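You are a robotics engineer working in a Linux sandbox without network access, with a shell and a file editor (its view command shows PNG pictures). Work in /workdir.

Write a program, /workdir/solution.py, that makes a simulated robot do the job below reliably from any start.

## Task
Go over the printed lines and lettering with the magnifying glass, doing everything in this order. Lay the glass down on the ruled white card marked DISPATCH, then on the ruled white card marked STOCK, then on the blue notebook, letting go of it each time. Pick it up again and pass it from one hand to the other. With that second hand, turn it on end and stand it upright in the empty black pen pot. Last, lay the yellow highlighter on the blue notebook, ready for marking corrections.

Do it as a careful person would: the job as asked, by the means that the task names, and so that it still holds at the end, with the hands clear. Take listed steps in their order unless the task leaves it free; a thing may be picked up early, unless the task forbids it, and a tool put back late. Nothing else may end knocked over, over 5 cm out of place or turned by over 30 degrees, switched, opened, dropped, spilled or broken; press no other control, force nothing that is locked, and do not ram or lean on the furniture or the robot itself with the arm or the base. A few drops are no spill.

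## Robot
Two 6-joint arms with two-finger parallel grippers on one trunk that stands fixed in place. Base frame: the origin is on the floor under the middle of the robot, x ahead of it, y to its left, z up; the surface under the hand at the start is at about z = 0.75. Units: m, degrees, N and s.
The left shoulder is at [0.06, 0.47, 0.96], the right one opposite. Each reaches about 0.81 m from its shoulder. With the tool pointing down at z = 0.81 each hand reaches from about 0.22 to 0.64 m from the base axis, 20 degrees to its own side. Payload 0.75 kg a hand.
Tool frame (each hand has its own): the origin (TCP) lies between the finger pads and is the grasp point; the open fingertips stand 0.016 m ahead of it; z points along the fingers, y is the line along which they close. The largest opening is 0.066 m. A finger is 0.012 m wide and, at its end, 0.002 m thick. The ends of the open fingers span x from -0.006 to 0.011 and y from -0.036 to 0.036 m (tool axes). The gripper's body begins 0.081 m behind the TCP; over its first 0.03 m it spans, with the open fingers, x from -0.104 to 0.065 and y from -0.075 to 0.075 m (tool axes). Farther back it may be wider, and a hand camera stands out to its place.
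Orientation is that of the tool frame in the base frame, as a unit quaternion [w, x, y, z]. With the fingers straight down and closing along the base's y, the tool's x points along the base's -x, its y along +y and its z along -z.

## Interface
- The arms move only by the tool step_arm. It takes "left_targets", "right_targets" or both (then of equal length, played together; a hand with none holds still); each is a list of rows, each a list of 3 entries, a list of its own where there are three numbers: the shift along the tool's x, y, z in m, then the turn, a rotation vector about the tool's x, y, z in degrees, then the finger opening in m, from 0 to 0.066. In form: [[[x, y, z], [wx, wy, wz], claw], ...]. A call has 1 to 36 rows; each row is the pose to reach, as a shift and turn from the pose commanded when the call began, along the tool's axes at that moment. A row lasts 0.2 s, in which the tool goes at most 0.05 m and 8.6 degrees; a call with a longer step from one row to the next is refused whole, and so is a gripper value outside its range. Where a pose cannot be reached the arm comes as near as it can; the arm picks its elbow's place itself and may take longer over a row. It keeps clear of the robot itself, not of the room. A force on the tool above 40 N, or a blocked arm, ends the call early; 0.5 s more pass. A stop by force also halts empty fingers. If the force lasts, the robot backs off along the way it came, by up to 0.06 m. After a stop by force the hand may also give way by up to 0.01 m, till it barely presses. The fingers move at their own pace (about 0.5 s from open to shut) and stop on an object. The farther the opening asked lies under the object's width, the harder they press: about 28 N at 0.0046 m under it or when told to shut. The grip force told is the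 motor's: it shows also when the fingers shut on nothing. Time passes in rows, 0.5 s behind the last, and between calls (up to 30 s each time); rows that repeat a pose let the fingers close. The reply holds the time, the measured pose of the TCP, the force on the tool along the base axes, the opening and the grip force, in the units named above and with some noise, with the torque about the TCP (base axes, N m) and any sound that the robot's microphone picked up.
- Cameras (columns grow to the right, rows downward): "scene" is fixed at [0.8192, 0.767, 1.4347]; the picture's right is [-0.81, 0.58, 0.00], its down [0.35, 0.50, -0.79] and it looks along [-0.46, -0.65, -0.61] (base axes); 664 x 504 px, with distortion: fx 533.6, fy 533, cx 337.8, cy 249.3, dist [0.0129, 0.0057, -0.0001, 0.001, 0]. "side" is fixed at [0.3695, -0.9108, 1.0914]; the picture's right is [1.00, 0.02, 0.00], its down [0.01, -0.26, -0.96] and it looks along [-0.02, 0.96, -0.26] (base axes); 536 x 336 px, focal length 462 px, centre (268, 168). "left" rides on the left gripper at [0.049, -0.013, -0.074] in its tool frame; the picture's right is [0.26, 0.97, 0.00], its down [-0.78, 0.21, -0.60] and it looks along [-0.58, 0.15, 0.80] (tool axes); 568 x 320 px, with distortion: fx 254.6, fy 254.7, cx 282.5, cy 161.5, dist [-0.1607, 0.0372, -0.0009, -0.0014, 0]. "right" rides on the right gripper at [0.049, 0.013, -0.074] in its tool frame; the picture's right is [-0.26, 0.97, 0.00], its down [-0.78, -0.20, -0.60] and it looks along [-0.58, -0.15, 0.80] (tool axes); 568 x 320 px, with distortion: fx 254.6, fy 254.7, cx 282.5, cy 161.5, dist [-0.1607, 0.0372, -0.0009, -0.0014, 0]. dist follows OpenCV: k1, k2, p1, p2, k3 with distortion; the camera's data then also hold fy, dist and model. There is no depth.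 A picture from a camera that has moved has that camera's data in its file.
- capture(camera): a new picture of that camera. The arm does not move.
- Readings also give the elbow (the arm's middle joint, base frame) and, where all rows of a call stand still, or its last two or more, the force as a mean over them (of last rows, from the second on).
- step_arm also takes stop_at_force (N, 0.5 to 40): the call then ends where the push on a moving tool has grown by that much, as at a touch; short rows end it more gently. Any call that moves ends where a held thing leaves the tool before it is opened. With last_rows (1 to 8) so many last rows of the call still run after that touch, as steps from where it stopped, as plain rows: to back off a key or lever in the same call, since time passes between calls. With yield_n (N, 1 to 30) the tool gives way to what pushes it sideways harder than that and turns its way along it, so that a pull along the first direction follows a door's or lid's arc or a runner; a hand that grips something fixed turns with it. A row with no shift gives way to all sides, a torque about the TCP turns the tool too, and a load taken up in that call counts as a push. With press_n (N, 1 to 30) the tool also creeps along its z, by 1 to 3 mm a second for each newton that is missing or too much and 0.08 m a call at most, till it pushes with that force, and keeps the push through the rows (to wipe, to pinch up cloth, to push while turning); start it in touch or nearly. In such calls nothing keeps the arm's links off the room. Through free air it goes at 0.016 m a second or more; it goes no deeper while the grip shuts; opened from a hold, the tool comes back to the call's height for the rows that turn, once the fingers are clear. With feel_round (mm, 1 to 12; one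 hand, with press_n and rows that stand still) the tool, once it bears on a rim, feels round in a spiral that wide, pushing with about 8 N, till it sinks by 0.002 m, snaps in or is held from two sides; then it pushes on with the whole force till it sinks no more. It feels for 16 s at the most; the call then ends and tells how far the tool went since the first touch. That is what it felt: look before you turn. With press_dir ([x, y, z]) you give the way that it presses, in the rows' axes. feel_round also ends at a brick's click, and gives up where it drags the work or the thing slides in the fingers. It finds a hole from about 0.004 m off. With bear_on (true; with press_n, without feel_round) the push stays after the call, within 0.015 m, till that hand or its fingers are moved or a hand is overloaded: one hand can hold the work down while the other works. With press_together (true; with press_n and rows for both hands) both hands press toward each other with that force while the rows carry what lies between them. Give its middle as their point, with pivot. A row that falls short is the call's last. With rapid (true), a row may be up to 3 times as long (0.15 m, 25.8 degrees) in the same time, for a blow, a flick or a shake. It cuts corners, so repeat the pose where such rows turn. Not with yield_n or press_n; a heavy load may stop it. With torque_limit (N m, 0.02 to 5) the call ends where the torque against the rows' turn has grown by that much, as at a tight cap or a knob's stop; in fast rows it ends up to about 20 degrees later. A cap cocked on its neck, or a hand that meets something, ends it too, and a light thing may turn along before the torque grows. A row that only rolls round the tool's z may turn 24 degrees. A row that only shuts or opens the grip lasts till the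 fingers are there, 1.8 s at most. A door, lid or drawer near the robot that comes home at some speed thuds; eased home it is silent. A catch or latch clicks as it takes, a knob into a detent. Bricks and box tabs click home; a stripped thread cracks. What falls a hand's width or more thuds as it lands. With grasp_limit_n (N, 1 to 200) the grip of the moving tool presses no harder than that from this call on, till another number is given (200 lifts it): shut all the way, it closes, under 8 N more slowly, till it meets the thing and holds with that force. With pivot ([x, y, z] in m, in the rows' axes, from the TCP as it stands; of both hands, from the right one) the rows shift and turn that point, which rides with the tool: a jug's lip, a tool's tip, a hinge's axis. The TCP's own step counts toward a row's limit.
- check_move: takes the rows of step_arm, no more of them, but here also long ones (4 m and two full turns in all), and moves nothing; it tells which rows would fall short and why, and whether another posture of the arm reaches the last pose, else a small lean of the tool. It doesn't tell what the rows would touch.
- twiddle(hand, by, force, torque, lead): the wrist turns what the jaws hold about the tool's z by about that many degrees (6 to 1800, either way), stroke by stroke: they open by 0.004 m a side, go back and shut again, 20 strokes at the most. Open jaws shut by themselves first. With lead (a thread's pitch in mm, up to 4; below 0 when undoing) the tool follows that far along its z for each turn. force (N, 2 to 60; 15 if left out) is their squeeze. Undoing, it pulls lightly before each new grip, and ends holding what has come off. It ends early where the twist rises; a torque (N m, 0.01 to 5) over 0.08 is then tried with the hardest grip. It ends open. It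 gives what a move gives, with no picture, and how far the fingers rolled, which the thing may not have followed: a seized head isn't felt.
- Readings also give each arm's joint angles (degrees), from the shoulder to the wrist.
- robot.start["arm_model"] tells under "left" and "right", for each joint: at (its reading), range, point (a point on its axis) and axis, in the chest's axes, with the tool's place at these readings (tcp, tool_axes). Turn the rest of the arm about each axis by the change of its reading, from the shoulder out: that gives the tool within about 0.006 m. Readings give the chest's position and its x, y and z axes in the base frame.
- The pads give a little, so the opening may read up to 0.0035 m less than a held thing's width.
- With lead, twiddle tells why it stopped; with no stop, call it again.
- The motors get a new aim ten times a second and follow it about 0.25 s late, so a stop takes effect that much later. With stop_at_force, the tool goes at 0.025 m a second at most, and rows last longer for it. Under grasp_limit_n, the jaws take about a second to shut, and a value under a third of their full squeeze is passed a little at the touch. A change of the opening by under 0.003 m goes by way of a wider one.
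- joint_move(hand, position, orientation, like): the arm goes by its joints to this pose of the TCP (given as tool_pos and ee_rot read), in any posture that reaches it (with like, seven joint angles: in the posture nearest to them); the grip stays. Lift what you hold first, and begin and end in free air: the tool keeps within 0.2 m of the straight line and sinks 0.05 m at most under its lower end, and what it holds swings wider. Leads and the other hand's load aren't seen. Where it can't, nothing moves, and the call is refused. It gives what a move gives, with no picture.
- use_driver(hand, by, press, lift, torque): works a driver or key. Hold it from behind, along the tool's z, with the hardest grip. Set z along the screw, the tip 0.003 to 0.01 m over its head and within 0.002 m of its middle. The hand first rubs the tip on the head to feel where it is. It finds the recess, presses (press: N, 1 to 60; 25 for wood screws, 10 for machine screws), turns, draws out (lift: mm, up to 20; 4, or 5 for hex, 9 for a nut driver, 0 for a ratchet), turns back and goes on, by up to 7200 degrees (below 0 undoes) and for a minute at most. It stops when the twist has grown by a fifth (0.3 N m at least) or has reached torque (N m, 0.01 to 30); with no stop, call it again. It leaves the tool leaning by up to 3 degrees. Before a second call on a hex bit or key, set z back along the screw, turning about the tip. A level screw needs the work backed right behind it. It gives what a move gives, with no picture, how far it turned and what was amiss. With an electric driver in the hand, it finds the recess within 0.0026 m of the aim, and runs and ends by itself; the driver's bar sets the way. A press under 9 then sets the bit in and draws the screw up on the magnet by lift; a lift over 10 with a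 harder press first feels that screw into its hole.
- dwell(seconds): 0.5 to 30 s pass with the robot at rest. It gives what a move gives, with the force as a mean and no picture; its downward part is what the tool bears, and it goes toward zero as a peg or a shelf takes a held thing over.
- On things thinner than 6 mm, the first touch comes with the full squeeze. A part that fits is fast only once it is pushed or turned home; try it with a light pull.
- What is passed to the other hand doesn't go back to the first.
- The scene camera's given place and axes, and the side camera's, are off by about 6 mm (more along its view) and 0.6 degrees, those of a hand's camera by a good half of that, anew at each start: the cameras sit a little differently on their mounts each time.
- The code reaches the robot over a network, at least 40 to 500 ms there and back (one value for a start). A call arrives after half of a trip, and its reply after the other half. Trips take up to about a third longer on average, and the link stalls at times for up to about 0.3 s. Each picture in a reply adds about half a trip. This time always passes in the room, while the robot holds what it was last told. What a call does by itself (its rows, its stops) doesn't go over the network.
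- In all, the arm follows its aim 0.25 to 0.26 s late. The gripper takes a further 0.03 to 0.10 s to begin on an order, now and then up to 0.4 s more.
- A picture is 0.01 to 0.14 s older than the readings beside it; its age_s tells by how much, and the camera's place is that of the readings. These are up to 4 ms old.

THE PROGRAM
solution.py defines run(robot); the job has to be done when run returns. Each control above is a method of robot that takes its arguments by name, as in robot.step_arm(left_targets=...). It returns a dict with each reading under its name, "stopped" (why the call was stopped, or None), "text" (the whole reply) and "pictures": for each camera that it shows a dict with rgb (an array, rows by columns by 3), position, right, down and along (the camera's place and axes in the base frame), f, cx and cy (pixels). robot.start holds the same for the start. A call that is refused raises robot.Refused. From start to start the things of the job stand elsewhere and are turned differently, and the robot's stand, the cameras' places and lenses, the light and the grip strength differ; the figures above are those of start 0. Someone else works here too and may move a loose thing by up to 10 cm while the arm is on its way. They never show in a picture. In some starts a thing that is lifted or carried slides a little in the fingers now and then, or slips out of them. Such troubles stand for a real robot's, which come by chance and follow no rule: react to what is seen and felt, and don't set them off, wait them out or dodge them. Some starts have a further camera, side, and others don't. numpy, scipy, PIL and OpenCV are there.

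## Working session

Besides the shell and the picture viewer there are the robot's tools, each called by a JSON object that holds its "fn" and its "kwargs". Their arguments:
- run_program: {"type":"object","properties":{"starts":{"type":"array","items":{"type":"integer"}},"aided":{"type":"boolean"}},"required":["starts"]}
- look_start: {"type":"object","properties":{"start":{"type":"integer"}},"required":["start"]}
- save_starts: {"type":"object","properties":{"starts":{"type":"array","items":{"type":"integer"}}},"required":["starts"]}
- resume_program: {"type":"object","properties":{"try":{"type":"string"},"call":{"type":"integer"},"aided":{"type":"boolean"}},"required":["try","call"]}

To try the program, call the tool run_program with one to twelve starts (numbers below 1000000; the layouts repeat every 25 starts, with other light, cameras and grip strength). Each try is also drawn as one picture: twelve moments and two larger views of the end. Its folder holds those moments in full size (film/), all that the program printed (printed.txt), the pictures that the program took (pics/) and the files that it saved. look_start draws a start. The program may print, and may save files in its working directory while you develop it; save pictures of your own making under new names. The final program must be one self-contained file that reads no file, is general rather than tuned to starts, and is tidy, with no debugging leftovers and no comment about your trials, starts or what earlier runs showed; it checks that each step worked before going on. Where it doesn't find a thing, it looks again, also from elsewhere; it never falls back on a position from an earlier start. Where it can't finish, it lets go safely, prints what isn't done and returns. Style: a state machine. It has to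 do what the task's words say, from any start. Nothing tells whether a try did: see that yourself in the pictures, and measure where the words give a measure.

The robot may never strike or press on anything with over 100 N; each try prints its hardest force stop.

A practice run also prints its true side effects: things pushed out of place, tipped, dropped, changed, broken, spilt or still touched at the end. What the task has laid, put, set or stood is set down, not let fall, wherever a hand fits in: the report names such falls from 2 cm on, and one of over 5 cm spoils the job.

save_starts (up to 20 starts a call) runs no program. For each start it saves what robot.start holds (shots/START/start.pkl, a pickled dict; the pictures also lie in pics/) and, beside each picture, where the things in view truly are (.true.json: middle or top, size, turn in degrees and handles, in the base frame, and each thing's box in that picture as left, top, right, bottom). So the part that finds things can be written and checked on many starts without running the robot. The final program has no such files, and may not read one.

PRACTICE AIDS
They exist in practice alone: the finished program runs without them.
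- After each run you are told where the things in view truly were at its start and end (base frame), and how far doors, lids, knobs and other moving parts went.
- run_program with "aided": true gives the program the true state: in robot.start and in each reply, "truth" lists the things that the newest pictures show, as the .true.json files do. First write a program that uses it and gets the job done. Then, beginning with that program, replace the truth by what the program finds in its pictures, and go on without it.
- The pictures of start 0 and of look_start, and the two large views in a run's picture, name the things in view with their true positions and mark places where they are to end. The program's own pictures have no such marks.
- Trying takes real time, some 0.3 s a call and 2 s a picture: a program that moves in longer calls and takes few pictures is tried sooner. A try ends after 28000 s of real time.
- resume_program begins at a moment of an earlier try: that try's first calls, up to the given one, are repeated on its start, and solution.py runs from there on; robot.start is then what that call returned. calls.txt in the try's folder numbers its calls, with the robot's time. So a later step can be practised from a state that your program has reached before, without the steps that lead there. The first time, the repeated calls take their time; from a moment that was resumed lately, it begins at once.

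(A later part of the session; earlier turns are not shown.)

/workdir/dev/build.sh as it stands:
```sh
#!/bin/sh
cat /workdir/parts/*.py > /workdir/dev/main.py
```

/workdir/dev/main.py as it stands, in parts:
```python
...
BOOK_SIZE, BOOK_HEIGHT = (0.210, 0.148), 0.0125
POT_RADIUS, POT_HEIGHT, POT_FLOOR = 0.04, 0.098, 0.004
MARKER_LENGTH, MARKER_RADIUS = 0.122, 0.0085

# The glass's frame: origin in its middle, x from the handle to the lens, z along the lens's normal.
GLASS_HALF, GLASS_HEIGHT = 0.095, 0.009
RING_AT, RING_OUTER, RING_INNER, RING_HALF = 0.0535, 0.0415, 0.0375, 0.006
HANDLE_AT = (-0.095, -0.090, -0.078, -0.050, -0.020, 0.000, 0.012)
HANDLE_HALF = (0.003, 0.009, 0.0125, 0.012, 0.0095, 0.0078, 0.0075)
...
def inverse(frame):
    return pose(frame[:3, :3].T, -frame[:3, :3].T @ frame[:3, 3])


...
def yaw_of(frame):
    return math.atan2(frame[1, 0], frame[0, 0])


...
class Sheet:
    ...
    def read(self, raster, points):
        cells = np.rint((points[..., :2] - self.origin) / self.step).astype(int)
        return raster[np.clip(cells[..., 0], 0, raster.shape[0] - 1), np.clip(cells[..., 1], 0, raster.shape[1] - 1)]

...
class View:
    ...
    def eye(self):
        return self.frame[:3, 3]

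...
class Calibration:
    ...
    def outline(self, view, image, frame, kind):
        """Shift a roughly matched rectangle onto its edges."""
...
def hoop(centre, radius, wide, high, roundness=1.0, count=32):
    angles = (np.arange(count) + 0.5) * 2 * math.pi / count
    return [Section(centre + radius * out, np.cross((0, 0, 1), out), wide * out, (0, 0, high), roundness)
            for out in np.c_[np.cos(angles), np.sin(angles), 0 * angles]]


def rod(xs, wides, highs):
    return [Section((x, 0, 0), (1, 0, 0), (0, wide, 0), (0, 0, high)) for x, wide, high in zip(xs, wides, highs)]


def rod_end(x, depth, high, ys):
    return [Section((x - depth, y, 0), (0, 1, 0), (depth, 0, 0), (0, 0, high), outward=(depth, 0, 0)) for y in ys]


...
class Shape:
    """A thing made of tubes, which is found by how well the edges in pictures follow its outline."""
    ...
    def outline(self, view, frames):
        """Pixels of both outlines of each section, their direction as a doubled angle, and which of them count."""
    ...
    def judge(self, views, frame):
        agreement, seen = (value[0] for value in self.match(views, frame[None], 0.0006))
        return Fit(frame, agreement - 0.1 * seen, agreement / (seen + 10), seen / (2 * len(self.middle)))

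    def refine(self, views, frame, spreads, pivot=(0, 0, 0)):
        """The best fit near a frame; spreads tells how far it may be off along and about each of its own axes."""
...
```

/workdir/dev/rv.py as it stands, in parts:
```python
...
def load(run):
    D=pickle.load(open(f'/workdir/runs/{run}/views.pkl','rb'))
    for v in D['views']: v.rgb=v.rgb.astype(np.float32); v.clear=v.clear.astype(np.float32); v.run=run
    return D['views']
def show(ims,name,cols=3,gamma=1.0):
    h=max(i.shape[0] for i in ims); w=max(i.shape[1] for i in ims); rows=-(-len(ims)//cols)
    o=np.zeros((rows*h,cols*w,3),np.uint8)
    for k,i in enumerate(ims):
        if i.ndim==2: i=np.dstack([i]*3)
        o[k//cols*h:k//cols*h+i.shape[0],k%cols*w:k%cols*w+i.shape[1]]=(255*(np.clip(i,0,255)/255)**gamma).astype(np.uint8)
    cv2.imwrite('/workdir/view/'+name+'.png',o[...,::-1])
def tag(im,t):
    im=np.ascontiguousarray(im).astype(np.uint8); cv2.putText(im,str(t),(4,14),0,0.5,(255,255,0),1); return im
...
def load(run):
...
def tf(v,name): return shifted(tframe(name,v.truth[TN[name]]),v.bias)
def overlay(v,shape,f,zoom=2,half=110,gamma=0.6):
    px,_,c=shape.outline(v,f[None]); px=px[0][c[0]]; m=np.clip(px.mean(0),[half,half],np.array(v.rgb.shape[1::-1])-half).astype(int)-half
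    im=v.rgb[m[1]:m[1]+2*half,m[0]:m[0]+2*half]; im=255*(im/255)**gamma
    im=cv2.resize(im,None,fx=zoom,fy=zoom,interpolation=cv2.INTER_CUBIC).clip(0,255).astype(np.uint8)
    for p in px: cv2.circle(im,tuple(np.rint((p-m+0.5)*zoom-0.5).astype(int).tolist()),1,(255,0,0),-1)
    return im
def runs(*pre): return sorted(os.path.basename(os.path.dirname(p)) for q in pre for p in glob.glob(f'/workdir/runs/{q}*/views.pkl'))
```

View /workdir/start0/pics/000_scene.png

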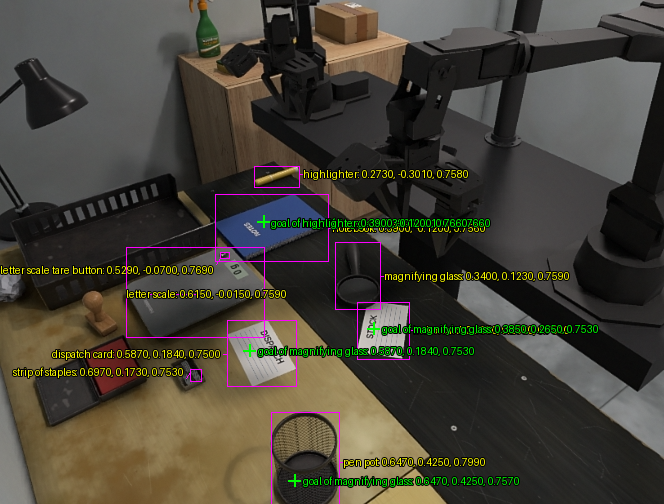

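```bash
cd /workdir/dev; cat > m1.py <<'E'
from rv import *
V=load('011_start5')
for i,v in enumerate(V): print(i,v.camera,v.state,v.done,end=' | ')
show([tag(v.rgb,f'{i} {v.camera} {v.state}') for i,v in enumerate(V) if v.camera!='scene'][:12],'a',3)
E
python3 m1.py; cat /workdir/runs/011_start5/log.txt | cut -c1-220
```

```text
0 scene survey 0 | 1 right survey 0 | 2 right survey 0 | 3 right survey 0 | 4 right survey 0 | 5 right survey 0 | 6 left survey 0 | 7 left survey 0 | 8 left survey 0 | 9 left survey 0 | 10 left survey 0 | 11 left survey 0 | 12 scene survey 0 | 13 left locate 0 | 14 left grasp 0 | 15 left grasp 0 | 16 left carry 0 | 17 left check_laid 0 | 18 left grasp 1 | 19 left grasp 1 | 20 left carry 1 | 21 left check_laid 1 | 22 left grasp 2 | 23 left grasp 2 | 24 left carry 2 | 25 right check_laid 2 | 26 right grasp 3 | 27 right grasp 3 | 28 right hand_over 3 | 29 left hand_over 3 | 30 scene hand_over 3 | 31 left hand_over 3 | 32 right turn_on_end 3 | 33 scene turn_on_end 3 | 34 right turn_on_end 3 | 35 scene turn_on_end 3 | 36 right stand 3 | 37 scene stand 3 | 38 right turn_on_end 3 | 39 scene turn_on_end 3 | 40 right stand 3 | 41 scene stand 3 | 42 scene stand 3 | 43 left check_stood 3 | 44 scene check_stood 3 | 45 right locate 4 | 46 right grasp 4 | 47 right grasp 4 | 48 right carry 4 | 49 right check_laid 4 | survey done=0 call=0 t=0 cpu=1
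   look 0 scene dns
   look 1 right d
   look 2 right n
   look 3 right n
   look 4 right n
   look 5 right n
   look 6 left s
   look 7 left dn
   look 8 left dn
   look 9 left dn
   look 10 left d
   look 11 left d
   look 12 scene dns
   true pot [0.452, 0.353, 0.799] -113.0 0 [0.75, 0.848] 
   true glass [0.312, 0.074, 0.759] -132.0 0 [0.75, 0.768] 
   true marker [0.289, -0.33, 0.758] 38.0 0 [0.75, 0.767] 
   cal dispatch [ 0.5 -0.1 -0.9  0.8] stock [ 1.6 -1.2 -0.9 -0.3] notebook [ 3.3 -3.5  5.3 -0.3] tab 0.7488 [-1.2  0.1 -0.1  3.5  0.2  0.9] [-0.4 -0.2 -0.2  1.6 -0.2 -2.1]
locate done=0 call=28 t=61 cpu=16
   look 13 left d
   true glass [0.312, 0.074, 0.759] -132.0 0 [0.75, 0.768] 
choose_grip done=0 call=30 t=67 cpu=17
   grip left [   0.    0. -100.] 1 ['dispatch', 'stock', 'notebook']
grasp done=0 call=30 t=67 cpu=17
   look 14 left 
   true glass [0.312, 0.074, 0.759] -132.0 0 [0.75, 0.768] 
   lower left 52.1/-2 36.2/-2 20.1/-2 5.7/-1 -2.6/-4 err [-2.2  3.3 -2.6] 0.8 q [ 56  38  91  -4  51 -78]
   look 15 left 
   claw left 0.0499 -> 0.0193
carry done=0 call=43 t=92 cpu=19
   look 16 left s
lay done=0 call=46 t=101 cpu=21
   lower left 49.1/-6 34.4/-4 16.9/-6 7.0/-4 0.9/-3 0.8/-2 0.7/-1 err [0.7 0.9 0.7] 0.2 q [31 50 68 -4 61 89]
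   claw left 0.0193 -> 0.0248
check_laid done=0 call=57 t=118 cpu=21
   ! moved dispatch card [0.54, 0.229, 0.75] 5.0 -> [0.529, 0.234, 0.75] 5.0
   look 17 left d
   true glass [0.535, 0.222, 0.759] 62.0 0 [0.75, 0.768] 
choose_grip done=1 call=59 t=120 cpu=22
   grip left [   0.    0. -100.] 1 ['stock', 'notebook']
grasp done=1 call=59 t=120 cpu=22
   look 18 left s
   true glass [0.535, 0.222, 0.759] 62.0 0 [0.75, 0.768] 
   lower left 51.3/-3 34.9/-3 18.8/-3 4.9/-3 -1.3/-5 err [-0.8  0.4 -1.3] 0.4 q [31 51 66 -3 63 90]
   look 19 left 
   claw left 0.0496 -> 0.0188
carry done=1 call=71 t=141 cpu=24
   look 20 left 
lay done=1 call=75 t=147 cpu=25
   lower left 54.0/-0 37.2/-1 20.9/-1 5.8/-0 0.8/0 err [-0.2  0.3  0.8] 0.2 q [ 40  21 127  -3  32 157]
   claw left 0.0187 -> 0.0245
check_laid done=1 call=84 t=162 cpu=25
   look 21 left s
   true glass [0.305, 0.288, 0.759] 120.0 1 [0.75, 0.769] 
choose_grip done=2 call=86 t=164 cpu=26
   grip left [ 50.   -0.  -86.6] -1 ['notebook']
grasp done=2 call=86 t=164 cpu=26
   look 22 left 
   true glass [0.305, 0.288, 0.759] 120.0 1 [0.75, 0.769] 
   lower left 51.4/-3 36.6/-1 22.1/0 5.6/-0 -0.7/-1 err [-2.8  1.8 -0.7] 0.6 q [ 45  37 103 -12  70 -12]
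   look 23 left 
   claw left 0.05 -> 0.0175
carry done=2 call=99 t=190 cpu=28
   look 24 left n
lay done=2 call=104 t=201 cpu=29
   lower left 46.6/-8 31.7/-7 15.3/-7 3.1/-9 0.7/-8 err [-0.4  1.   0.7] 0.4 q [ 66  59  54  15  41 142]
   claw left 0.0174 -> 0.0237
check_laid done=2 call=113 t=217 cpu=29
   look 25 right n
   true glass [0.304, -0.16, 0.772] -90.0 0 [0.763, 0.781] 
choose_grip done=3 call=116 t=224 cpu=31
   grip right [   0.    0. -100.] 1 []
grasp done=3 call=116 t=224 cpu=31
   look 26 right 
   true glass [0.304, -0.16, 0.772] -90.0 0 [0.763, 0.781] 
   lower right 52.6/-1 37.5/-1 21.8/-0 5.6/-0 -0.1/-0 err [-0.6  0.8 -0.1] 0.3 q [ 54  30 106  -1  45 145]
   look 27 right 
   claw right 0.0502 -> 0.0185
hand_over done=3 call=128 t=247 cpu=33
   look 28 right 
   held [359.6 -40.6 916.3] [ -0.3 100.   -0.7] true [359.1 -43.7 913.1] [  0.   99.5 -10.4] 6 w 0.0184
   look 29 left 
   look 30 scene dn
   held [359.6 -40.7 916.5] [ -0.4 100.   -0.7] true [358.1 -42.7 914.1] [ -2.1  99.4 -10.6] 7 w 0.0184
   look 31 left 
   claw left 0.0657 -> 0.0123
   claw right 0.0184 -> 0.0243
turn_on_end done=3 call=148 t=290 cpu=37
   ! moved pen pot [0.452, 0.353, 0.799] -113.0 -> [0.413, 0.353, 0.799] -108.0
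   look 32 right d
   look 33 scene dns
   true pot [0.413, 0.353, 0.799] -108.0 0 [0.75, 0.848] 
turn_on_end done=3 call=157 t=307 cpu=40
   look 34 right d
   look 35 scene dns
   true pot [0.413, 0.353, 0.799] -108.0 0 [0.75, 0.848] 
   held [413.3 352.6 967.4] [  0.2  -0.2 100. ] true [418.1 349.3 957.1] [ -2.1   0.  100. ] 91 w 0.012
stand done=3 call=162 t=314 cpu=42
   lower left 93.7/-11 81.8/-7 69.7/-3 56.2/-1 39.4/-1 24.2/-1 8.9/-0 0.7/1 err [0.2 1.5 0.7] 0.3 q [ 20   6 105  -4  68 -27]
   look 36 right d
   look 37 scene dns
   held [414.7 353.7 860.8] [ -0.5   0.1 100. ] true [419.1 350.3 849.1] [ -2.1   0.  100. ] 91 w 0.012
   stop: 179 stopped in row 3 (left hand): the force on the tool passed its limit at 40 N (the readings are from after the stop); the commanded pose is now the mea
PRINT Setback: the left arm did not get there: stopped in row 3 (left hand): the force on the tool passed its limit at 40 N (the readings are from after the stop); the commanded pose is now the measured one
recover done=3 call=179 t=342 cpu=44
turn_on_end done=3 call=180 t=345 cpu=44
   look 38 right d
   look 39 scene dns
   true pot [0.414, 0.353, 0.799] -108.0 0 [0.75, 0.848] 
   held [414.8 351.7 968.1] [  0.    0.4 100. ] true [416.1 352.3 959.1] [ 6.2 -4.2 99.7] 91 w 0.0119
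stand done=3 call=186 t=350 cpu=46
   lower left 97.7/1 80.5/-1 64.9/-0 48.4/-1 32.2/-1 16.1/-1 5.0/-1 0.6/-1 err [ 0.3 -0.1  0.6] 0.1 q [ 20   7 104  -4  69 -12]
   look 40 right d
   look 41 scene dns
   held [415.3 352.3 860.7] [  0.1  -0.1 100. ] true [414.1 353.3 850.1] [ 4.2 -4.2 99.8] 91 w 0.0119
   lower left 18.6/-2 18.3/11 17.6/24 17.4/11 err [-2.2  0.  17.4] 0.9 q [ 30   5 108 -12  66   1]
   look 42 scene dns
   held [398.8 326.7 854.7] [ -7.2 -10.9  99.1] true [400.1 330.3 847.1] [ -6.3 -16.7  98.4] 100 w 0.0124
   claw left 0.0124 -> 0.0188
check_stood done=3 call=209 t=387 cpu=49
   look 43 left ds
   look 44 scene dns
   true glass [0.405, 0.33, 0.842] -86.0 100 [0.738, 0.945] [  2.1 -41.4  91. ]
locate done=4 call=213 t=392 cpu=52
   look 45 right n
   true marker [0.289, -0.33, 0.758] 38.0 0 [0.75, 0.767] 
choose_grip done=4 call=216 t=399 cpu=53
   grip right [-25.9   0.  -96.6] 1 ['notebook']
grasp done=4 call=216 t=399 cpu=53
   look 46 right 
   true marker [0.289, -0.33, 0.758] 38.0 0 [0.75, 0.767] 
   lower right 54.7/1 39.1/1 24.0/2 7.5/1 -0.5/1 err [-0.3  0.1 -0.5] 0.1 q [ 33  22 126  -4  47  -2]
   look 47 right 
   claw right 0.05 -> 0.0147
carry done=4 call=228 t=419 cpu=55
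   look 48 right 
lay done=4 call=230 t=422 cpu=56
   lower right 53.3/-1 39.6/2 23.1/1 5.9/-0 -1.0/-1 err [-0.8 -1.5 -1. ] 0.6 q [47 34 98  7 62 29]
   claw right 0.0147 -> 0.0213
check_laid done=4 call=239 t=438 cpu=56
   look 49 right n
   true marker [0.304, -0.166, 0.771] 15.0 0 [0.763, 0.78] 
finish done=5 call=241 t=440 cpu=57
PRINT The job is done.
end call 242 t 443.8 cpu 57
```

View /workdir/view/a.png

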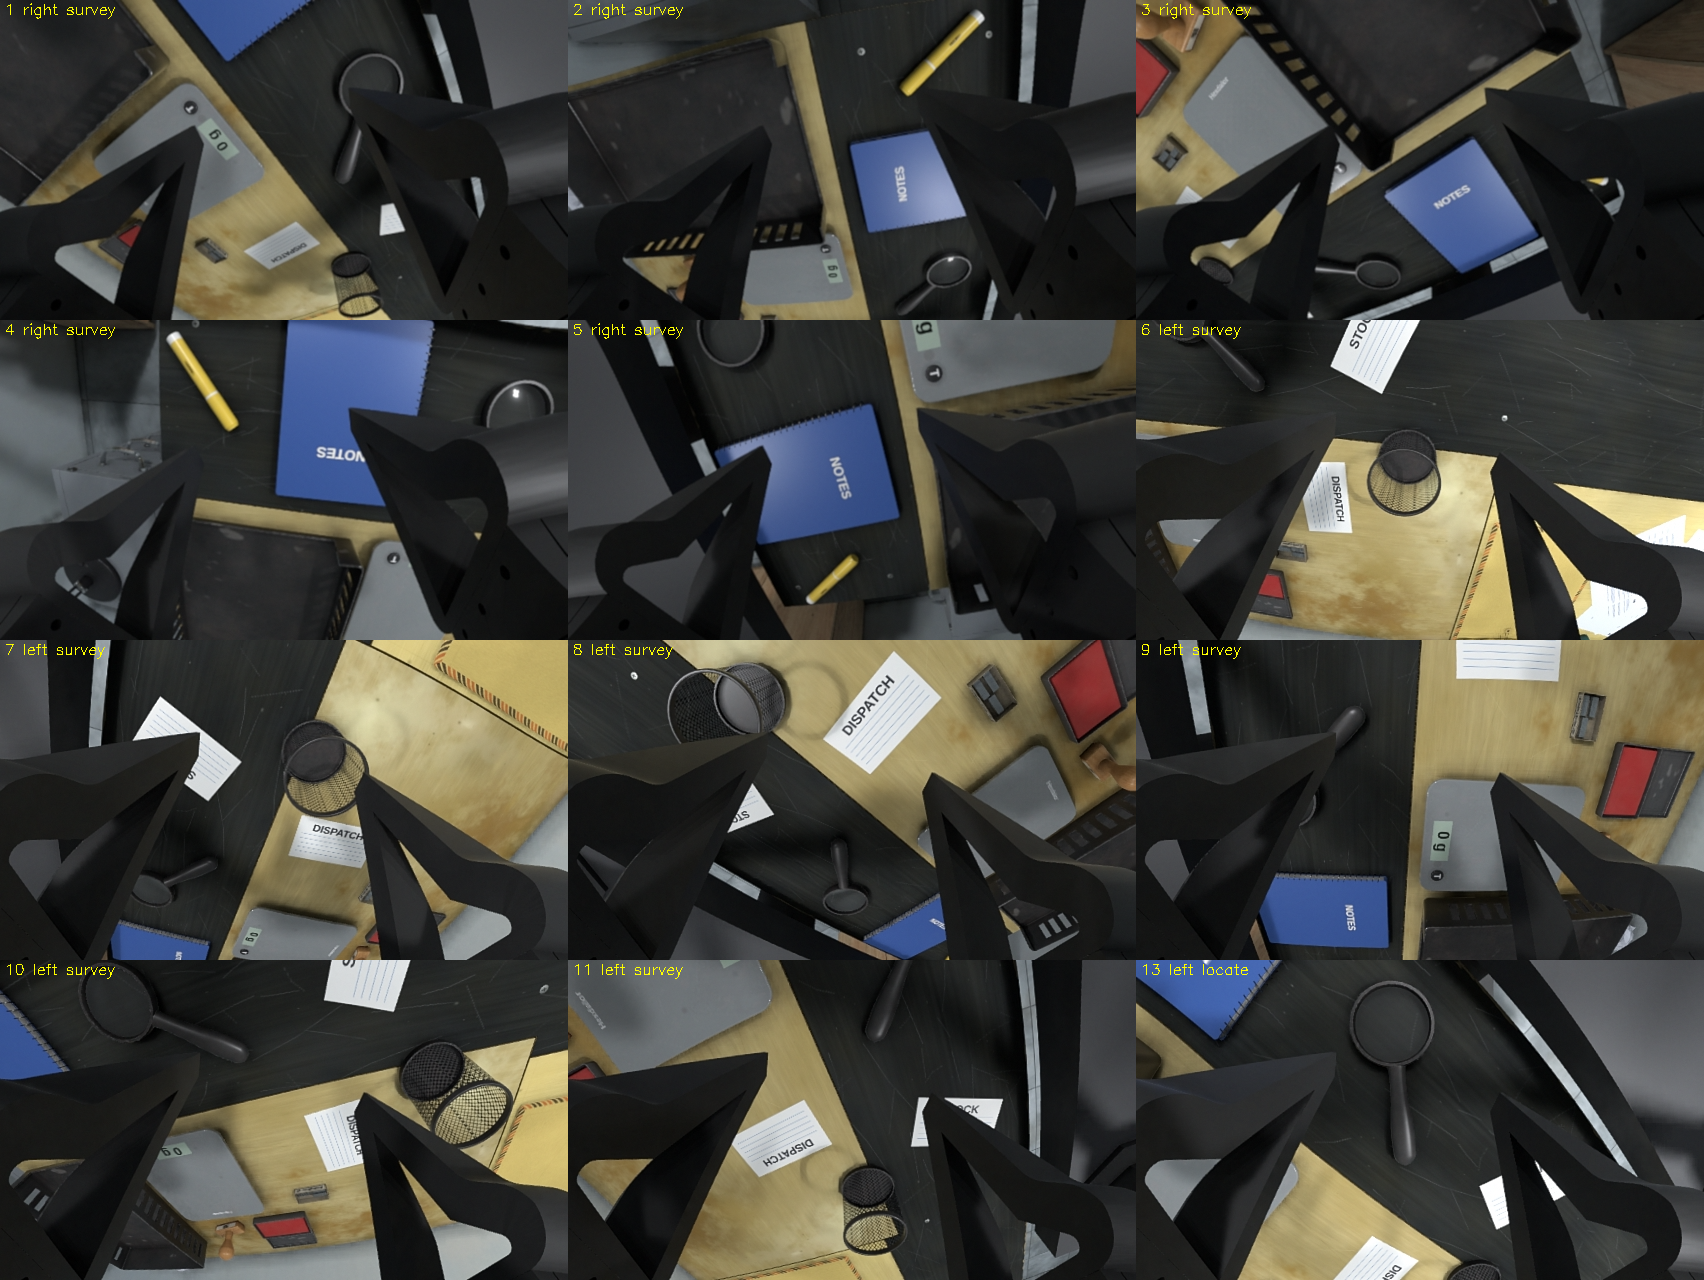

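```bash
cd /workdir; python3 - <<'E'
import re
p='parts/10_base.py'; s=open(p).read()
old=s[s.index('POT_RADIUS, POT_HEIGHT'):s.index('\n\n# -----')]
new='''POT_RADIUS, POT_HEIGHT, POT_FLOOR = 0.04, 0.098, 0.004
MARKER_LENGTH, MARKER_RADIUS = 0.122, 0.0085

# The glass's frame: origin in its middle, x from the handle to the lens, z along the lens's normal.
GLASS_HALF, GLASS_HEIGHT = 0.095, 0.009
RING_AT, RING_RADIUS = 0.0535, 0.0415
'''
s=s.replace(old,new); open(p,'w').write(s)
p='parts/60_plan.py'; s=open(p).read(); s=s.replace('RING_OUTER','RING_RADIUS'); open(p,'w').write(s)
p='parts/45_shape.py'; s=open(p).read()
s+='''

def ring_sections(at):
    return hoop(np.array((at, 0, 0)), RING_RADIUS - 0.0025, 0.0024, 0.0062, 0.3)


def handle_sections():
    xs = np.linspace(-0.082, 0.008, 20)
    wides = np.interp(xs, (-0.083, -0.065, -0.045, -0.02, 0.0), (0.0115, 0.0124, 0.0115, 0.0088, 0.0078))
    return (rod(xs, wides, np.interp(xs, (-0.06, 0), (0.0083, 0.0064)))
            + rod_end(-GLASS_HALF, -0.011, 0.008, (-0.002, 0.002)))


def marker_sections():
    xs = np.linspace(-0.45, 0.45, 20) * MARKER_LENGTH
    ends = [rod_end(side * MARKER_LENGTH / 2, side * 0.002, 0.007, (-0.003, 0, 0.003)) for side in (1, -1)]
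    return rod(xs, [0.0082] * len(xs), [0.0082] * len(xs)) + ends[0] + ends[1]


RING = Shape(ring_sections(0.0))
SHAPES = {"glass": Shape(ring_sections(RING_AT) + handle_sections()),
          "marker": Shape(marker_sections()),
          "pot": Shape(hoop(np.array((0, 0, POT_HEIGHT - 0.0035)), POT_RADIUS - 0.001, 0.0015, 0.0033, 0.6)
                       + hoop(np.array((0, 0, 0.005)), POT_RADIUS - 0.001, 0.001, 0.005, 0.4))}
'''
open(p,'w').write(s)
E
sh dev/build.sh; cd dev; cat > t2.py <<'E'
from rv import *
import main as M
# sign of rod_end depth
V=[v for r in runs('010','011') for v in load(r) if v.camera!='scene' and v.state in('locate','check_laid') and v.done<4 and not (v.state=='check_laid' and v.done==4)]
for d in(0.011,-0.011):
    xs = np.linspace(-0.082, 0.008, 20)
    wides = np.interp(xs, (-0.083, -0.065, -0.045, -0.02, 0.0), (0.0115, 0.0124, 0.0115, 0.0088, 0.0078))
    S=Shape(ring_sections(RING_AT)+rod(xs,wides,np.interp(xs,(-0.06,0),(0.0083,0.0064)))+rod_end(-0.095,d,0.008,(-0.002,0.002)))
    F=[S.refine([v],tf(v,'glass'),(.004,.004,.001,0,0,.03)) for v in V]
    print(d,np.mean([f.quality for f in F]),len(V))
    if d<0: 
        o=np.argsort([f.quality for f in F]); show([tag(overlay(V[i],S,F[i].frame,2.5,85),f'{F[i].quality:.2f}') for i in o[[0,1,2,3,10,20,-5,-1]]],'a',4)
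E
python3 t2.py
```

```text
0.011 0.5538119808619911 35
-0.011 0.5541375479120276 35
```

View /workdir/view/a.png

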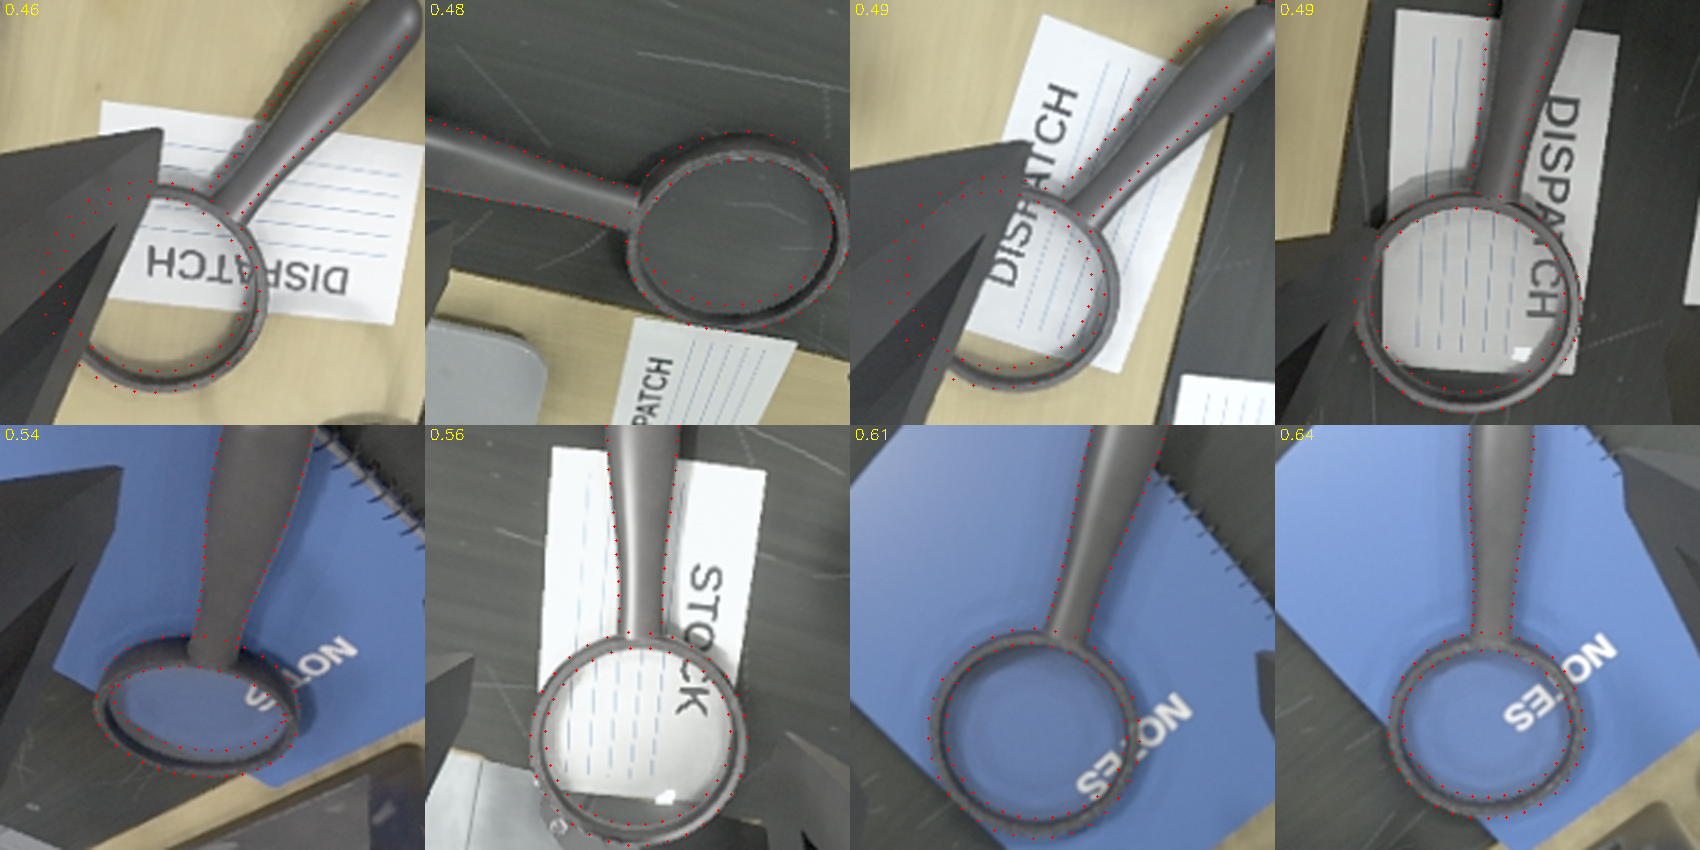

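```bash
cd /workdir/dev; cat > t2.py <<'E'
from rv import *
import main as M
A=[v for r in runs('010','011') for v in load(r) if v.camera!='scene' and v.done<4]
V=[v for v in A if v.state in('locate','check_laid')]
H=[v for v in A if v.state=='grasp' and v.eye[2]>0.87]
L=[v for v in A if v.state=='grasp' and v.eye[2]<0.87]
del A
def mk(size,pw,nz):
    def base(self):
        image = cv2.GaussianBlur(np.sqrt(self.rgb + 8), (0, 0), 0.8)
        x, y = (cv2.Sobel(image, cv2.CV_32F, *order) for order in ((1, 0), (0, 1)))
        strength = (x * x + y * y).sum(2)
        noise = np.percentile(strength[self.clear > 0], 30)
        near=cv2.dilate(strength, np.ones((3, 3), np.uint8))+nz*noise+0.1
        far=cv2.dilate(near*self.clear,cv2.getStructuringElement(cv2.MORPH_ELLIPSE,(size,size)))+1e-3
        scale = self.clear / (near**(1-pw)*far**pw)
        self.grains={0: np.dstack([(x * x - y * y).sum(2) * scale, 2 * (x * y).sum(2) * scale, self.clear])}
    return base
S=SHAPES['glass']; rng=np.random.default_rng(1)
for cfg in((3,0,8),(15,.25,8),(15,.5,8),(25,.25,8),(25,.5,8)):
  b=mk(*cfg); print(cfg)
  for W in(V,H,L):
    E=[];Q=[]
    for v in W:
        b(v); t=tf(v,'glass'); f=S.refine([v],t,(.004,.004,.001,0,0,.04)); v.grains={}
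        d=inverse(t)@f.frame; E.append([*d[:3,3]*1000,np.degrees(yaw_of(d))]); Q.append(f.quality)
    E=np.array(E); print('  ',len(W),'mean',E.mean(0),'std',E.std(0),'max',np.abs(E).max(0),'q',np.percentile(Q,(0,10,50)))
E
python3 t2.py
```

```text
(3, 0, 8)
   35 mean [-1.19 -0.84 -0.92  0.14] std [2.12 1.69 1.56 0.87] max [5.92 6.22 4.2  3.45] q [0.46 0.49 0.56]
   26 mean [-1.53 -1.15 -1.71  0.45] std [3.46 2.23 1.16 1.44] max [11.48  6.58  3.51  3.75] q [0.32 0.35 0.45]
   31 mean [-0.37 -0.58 -1.76  0.12] std [2.79 2.02 1.22 1.3 ] max [7.02 6.09 3.69 3.32] q [0.3  0.34 0.39]
(15, 0.25, 8)
   35 mean [-1.37 -0.4  -0.71 -0.12] std [2.14 1.82 1.47 0.81] max [6.14 6.12 3.11 2.91] q [0.37 0.41 0.47]
   26 mean [-1.62 -0.93 -1.41  0.63] std [3.64 2.12 1.17 1.88] max [11.56  5.15  3.3   5.22] q [0.28 0.29 0.39]
   31 mean [-0.57  0.   -1.7  -0.32] std [2.91 2.69 1.19 1.71] max [ 7.37 10.5   4.1   6.56] q [0.24 0.27 0.34]
(15, 0.5, 8)
   35 mean [-1.35 -0.64 -0.85  0.11] std [2.08 2.05 1.45 1.2 ] max [5.67 6.01 3.5  4.5 ] q [0.27 0.35 0.41]
   26 mean [-1.5  -0.98 -1.41  0.61] std [3.84 2.27 1.1  1.77] max [11.51  5.18  3.28  5.17] q [0.25 0.25 0.34]
   31 mean [-0.83 -0.13 -1.46 -0.3 ] std [3.51 2.01 1.27 1.58] max [12.14  5.51  3.68  4.52] q [0.2  0.23 0.29]
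(25, 0.25, 8)
   35 mean [-1.39 -0.49 -0.7  -0.03] std [2.03 1.81 1.42 0.96] max [6.   5.7  3.52 3.16] q [0.36 0.39 0.44]
   26 mean [-1.57 -1.05 -1.47  0.7 ] std [3.64 2.   1.14 1.7 ] max [11.54  5.08  3.42  5.15] q [0.26 0.28 0.37]
   31 mean [-0.63  0.03 -1.64 -0.37] std [3.8  2.3  1.11 1.78] max [10.39  9.74  3.87  7.2 ] q [0.21 0.24 0.32]
(25, 0.5, 8)
   35 mean [-1.46 -0.32 -0.7   0.02] std [1.93 1.68 1.34 1.2 ] max [5.73 5.69 3.02 3.23] q [0.28 0.33 0.37]
   26 mean [-1.2  -0.56 -1.15  0.1 ] std [4.2  1.95 1.12 1.28] max [11.65  4.06  3.02  3.13] q [0.22 0.23 0.31]
   31 mean [-0.11  0.16 -1.04 -0.52] std [3.18 1.88 1.3  1.47] max [7.23 6.27 3.03 4.33] q [0.17 0.19 0.28]
```

```bash
cd /workdir/dev; cat > t3.py <<'E'
from rv import *
A=[v for r in runs('010','011') for v in load(r) if v.camera!='scene' and v.done<4]
H=[v for v in A if v.state=='grasp' and v.eye[2]>0.87]
L=[v for v in A if v.state=='grasp' and v.eye[2]<0.87]
del A
def full(v,S,f,t):
    im=(255*(v.rgb/255)**0.55).astype(np.uint8); im=np.ascontiguousarray(im)
    px,_,c=S.outline(v,f[None])
    for p in px[0][c[0]]: cv2.circle(im,tuple(np.rint(p).astype(int).tolist()),1,(255,0,0),-1)
    return tag(im,t)
S=SHAPES['glass']; out=[]
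for W in(H,L):
    R=[]
    for v in W:
        t=tf(v,'glass'); f=S.refine([v],t,(.004,.004,.001,0,0,.04)); v.grains={}
        d=inverse(t)@f.frame; R.append((np.hypot(*d[:2,3]),full(v,S,f.frame,f'{v.run} {d[:3,3]*1000} {f.quality:.2f}')))
    R.sort(key=lambda r:-r[0]); out+=[r[1] for r in R[:6]]
show(out,'a',3)
E
python3 t3.py
```

```text
(no output)
```

View /workdir/view/a.png

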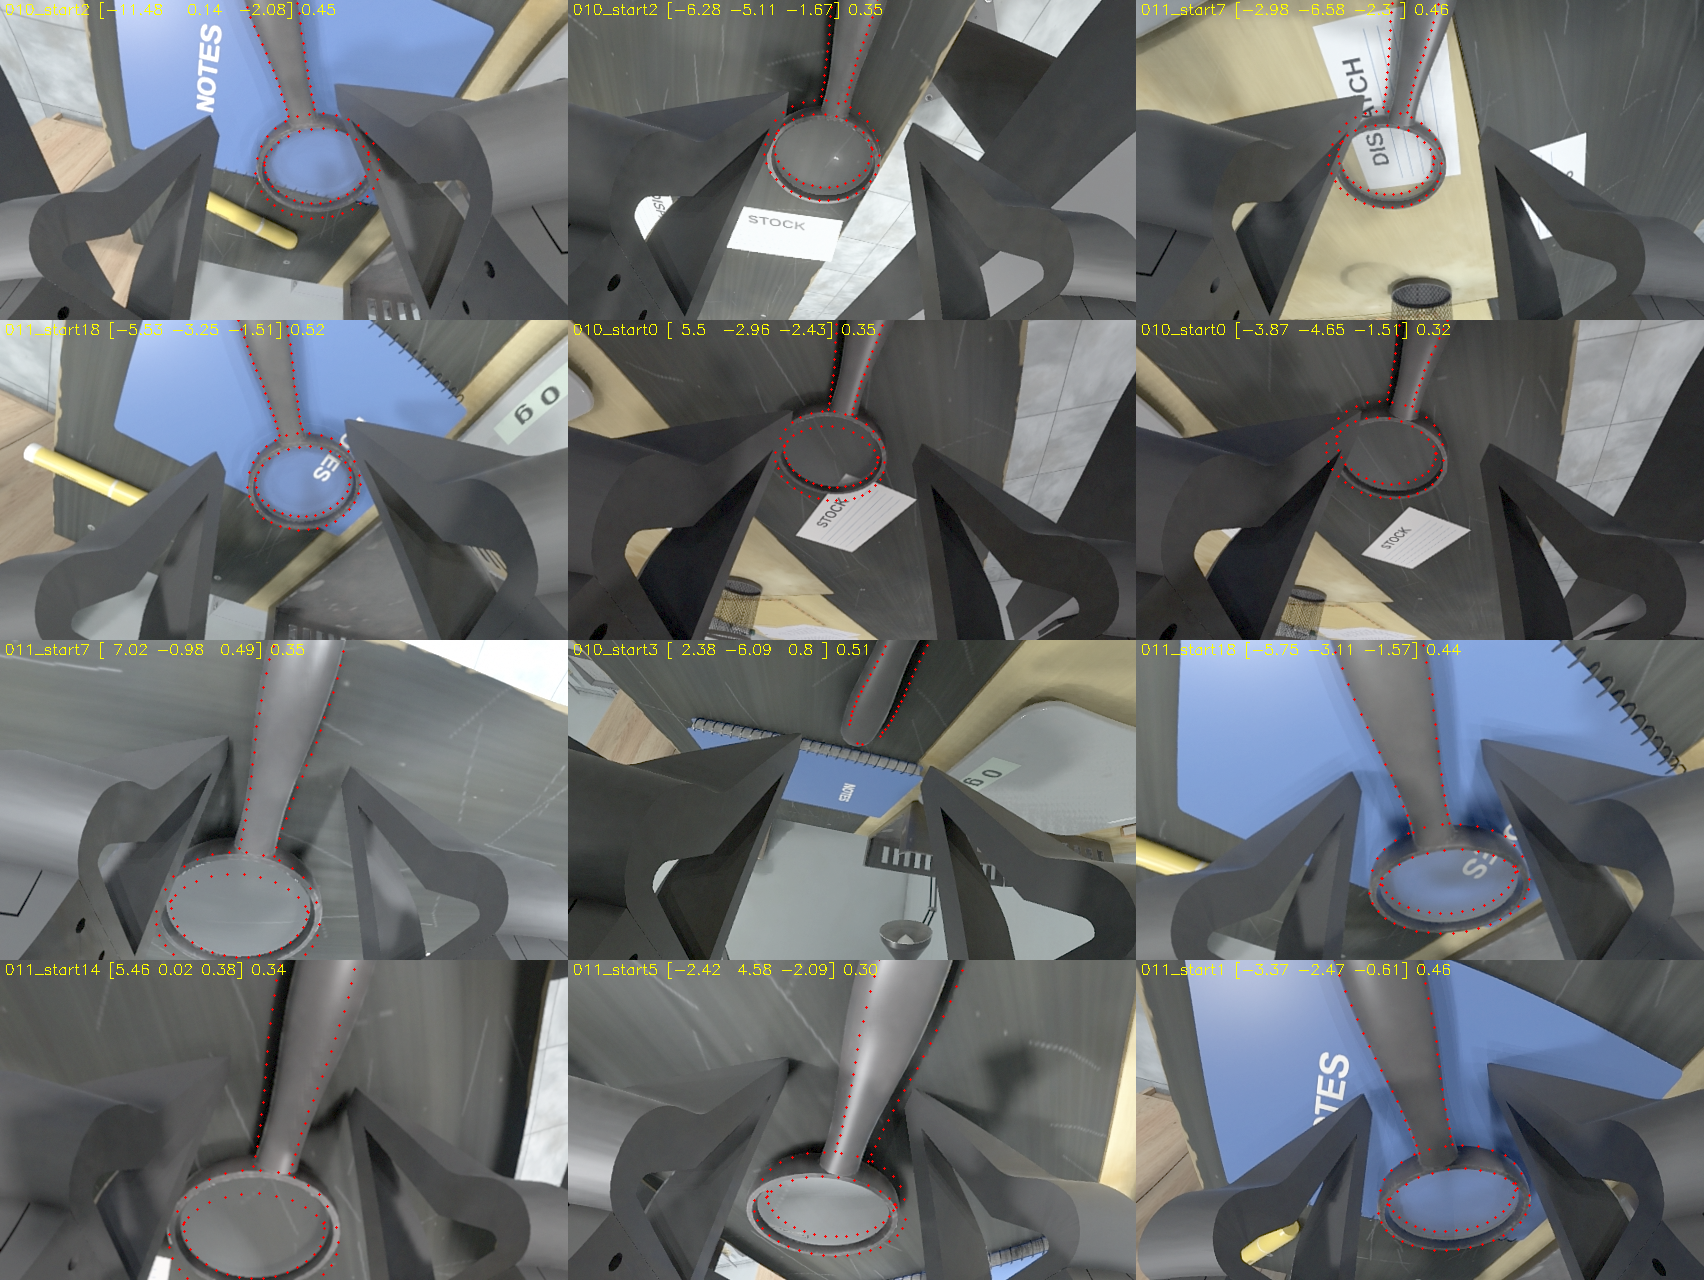

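```bash
cd /workdir/dev; cat > t2.py <<'E'
from rv import *
import main as M
A=[v for r in runs('010','011') for v in load(r) if v.camera!='scene' and v.done<4]
V=[v for v in A if v.state in('locate','check_laid')]
H=[v for v in A if v.state=='grasp' and v.eye[2]>0.87]
L=[v for v in A if v.state=='grasp' and v.eye[2]<0.87]
del A
def gl(R,w,h,q,zt,wt,Rt,top=True):
    return Shape(hoop(np.array((RING_AT,0,0)),R,w,h,q)+handle_sections()+(hoop(np.array((RING_AT,0,zt)),Rt,wt,0.0001,0.3) if top else []))
p=np.array([0.039,0.0024,0.0062,0.3,0.0062,0.002,0.039]); st=[.0002,.0002,.0004,.1,.0004,.0002,.0002]
W=(V+H+L)[::2]
for it in range(2):
    F=[gl(*p).refine([v],tf(v,'glass'),(.004,.004,.002,0,0,.04)) for v in W]
    q=lambda p: np.mean([gl(*p).judge([v],f.frame).quality for v,f in zip(W,F)])
    best=q(p)
    for rep in range(4):
      for k in range(len(p)):
        for s in(1,-1):
            n=p.copy(); n[k]+=s*st[k]; b=q(n)
            if b>best: best,p=b,n
    print(best,p*1000)
for v in W: v.grains={}
for S in(SHAPES['glass'],gl(*p)):
  for W in(V,H,L):
    E=[];Q=[]
    for v in W:
        t=tf(v,'glass'); f=S.refine([v],t,(.004,.004,.001,0,0,.04)); v.grains={}
        d=inverse(t)@f.frame; E.append([*d[:3,3]*1000,np.degrees(yaw_of(d))]); Q.append(f.quality)
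    E=np.array(E); print('  ',len(W),'mean',E.mean(0),'std',E.std(0),'max',np.abs(E).max(0),'q',np.percentile(Q,(0,10,50)))
E
python3 t2.py
```

```text
0.4909505474915018 [ 39.    2.2   6.2 300.    6.2   1.8  39. ]
0.49257924337039327 [ 39.2   2.2   6.2 400.    6.2   1.8  39. ]
   35 mean [-1.19 -0.84 -0.92  0.14] std [2.12 1.69 1.56 0.87] max [5.92 6.22 4.2  3.45] q [0.46 0.49 0.56]
   26 mean [-1.53 -1.15 -1.71  0.45] std [3.46 2.23 1.16 1.44] max [11.48  6.58  3.51  3.75] q [0.32 0.35 0.45]
   31 mean [-0.37 -0.58 -1.76  0.12] std [2.79 2.02 1.22 1.3 ] max [7.02 6.09 3.69 3.32] q [0.3  0.34 0.39]
   35 mean [-1.61 -0.56 -0.54  0.25] std [1.81 1.74 1.45 1.25] max [6.09 4.64 3.91 3.4 ] q [0.45 0.51 0.58]
   26 mean [-1.39 -0.51 -2.28  0.23] std [2.36 1.94 1.18 1.8 ] max [11.13  4.39  3.83  4.13] q [0.36 0.4  0.47]
   31 mean [ 0.34 -0.34 -2.24 -0.06] std [2.23 2.03 1.39 1.33] max [5.63 6.09 4.37 3.47] q [0.35 0.39 0.43]
```

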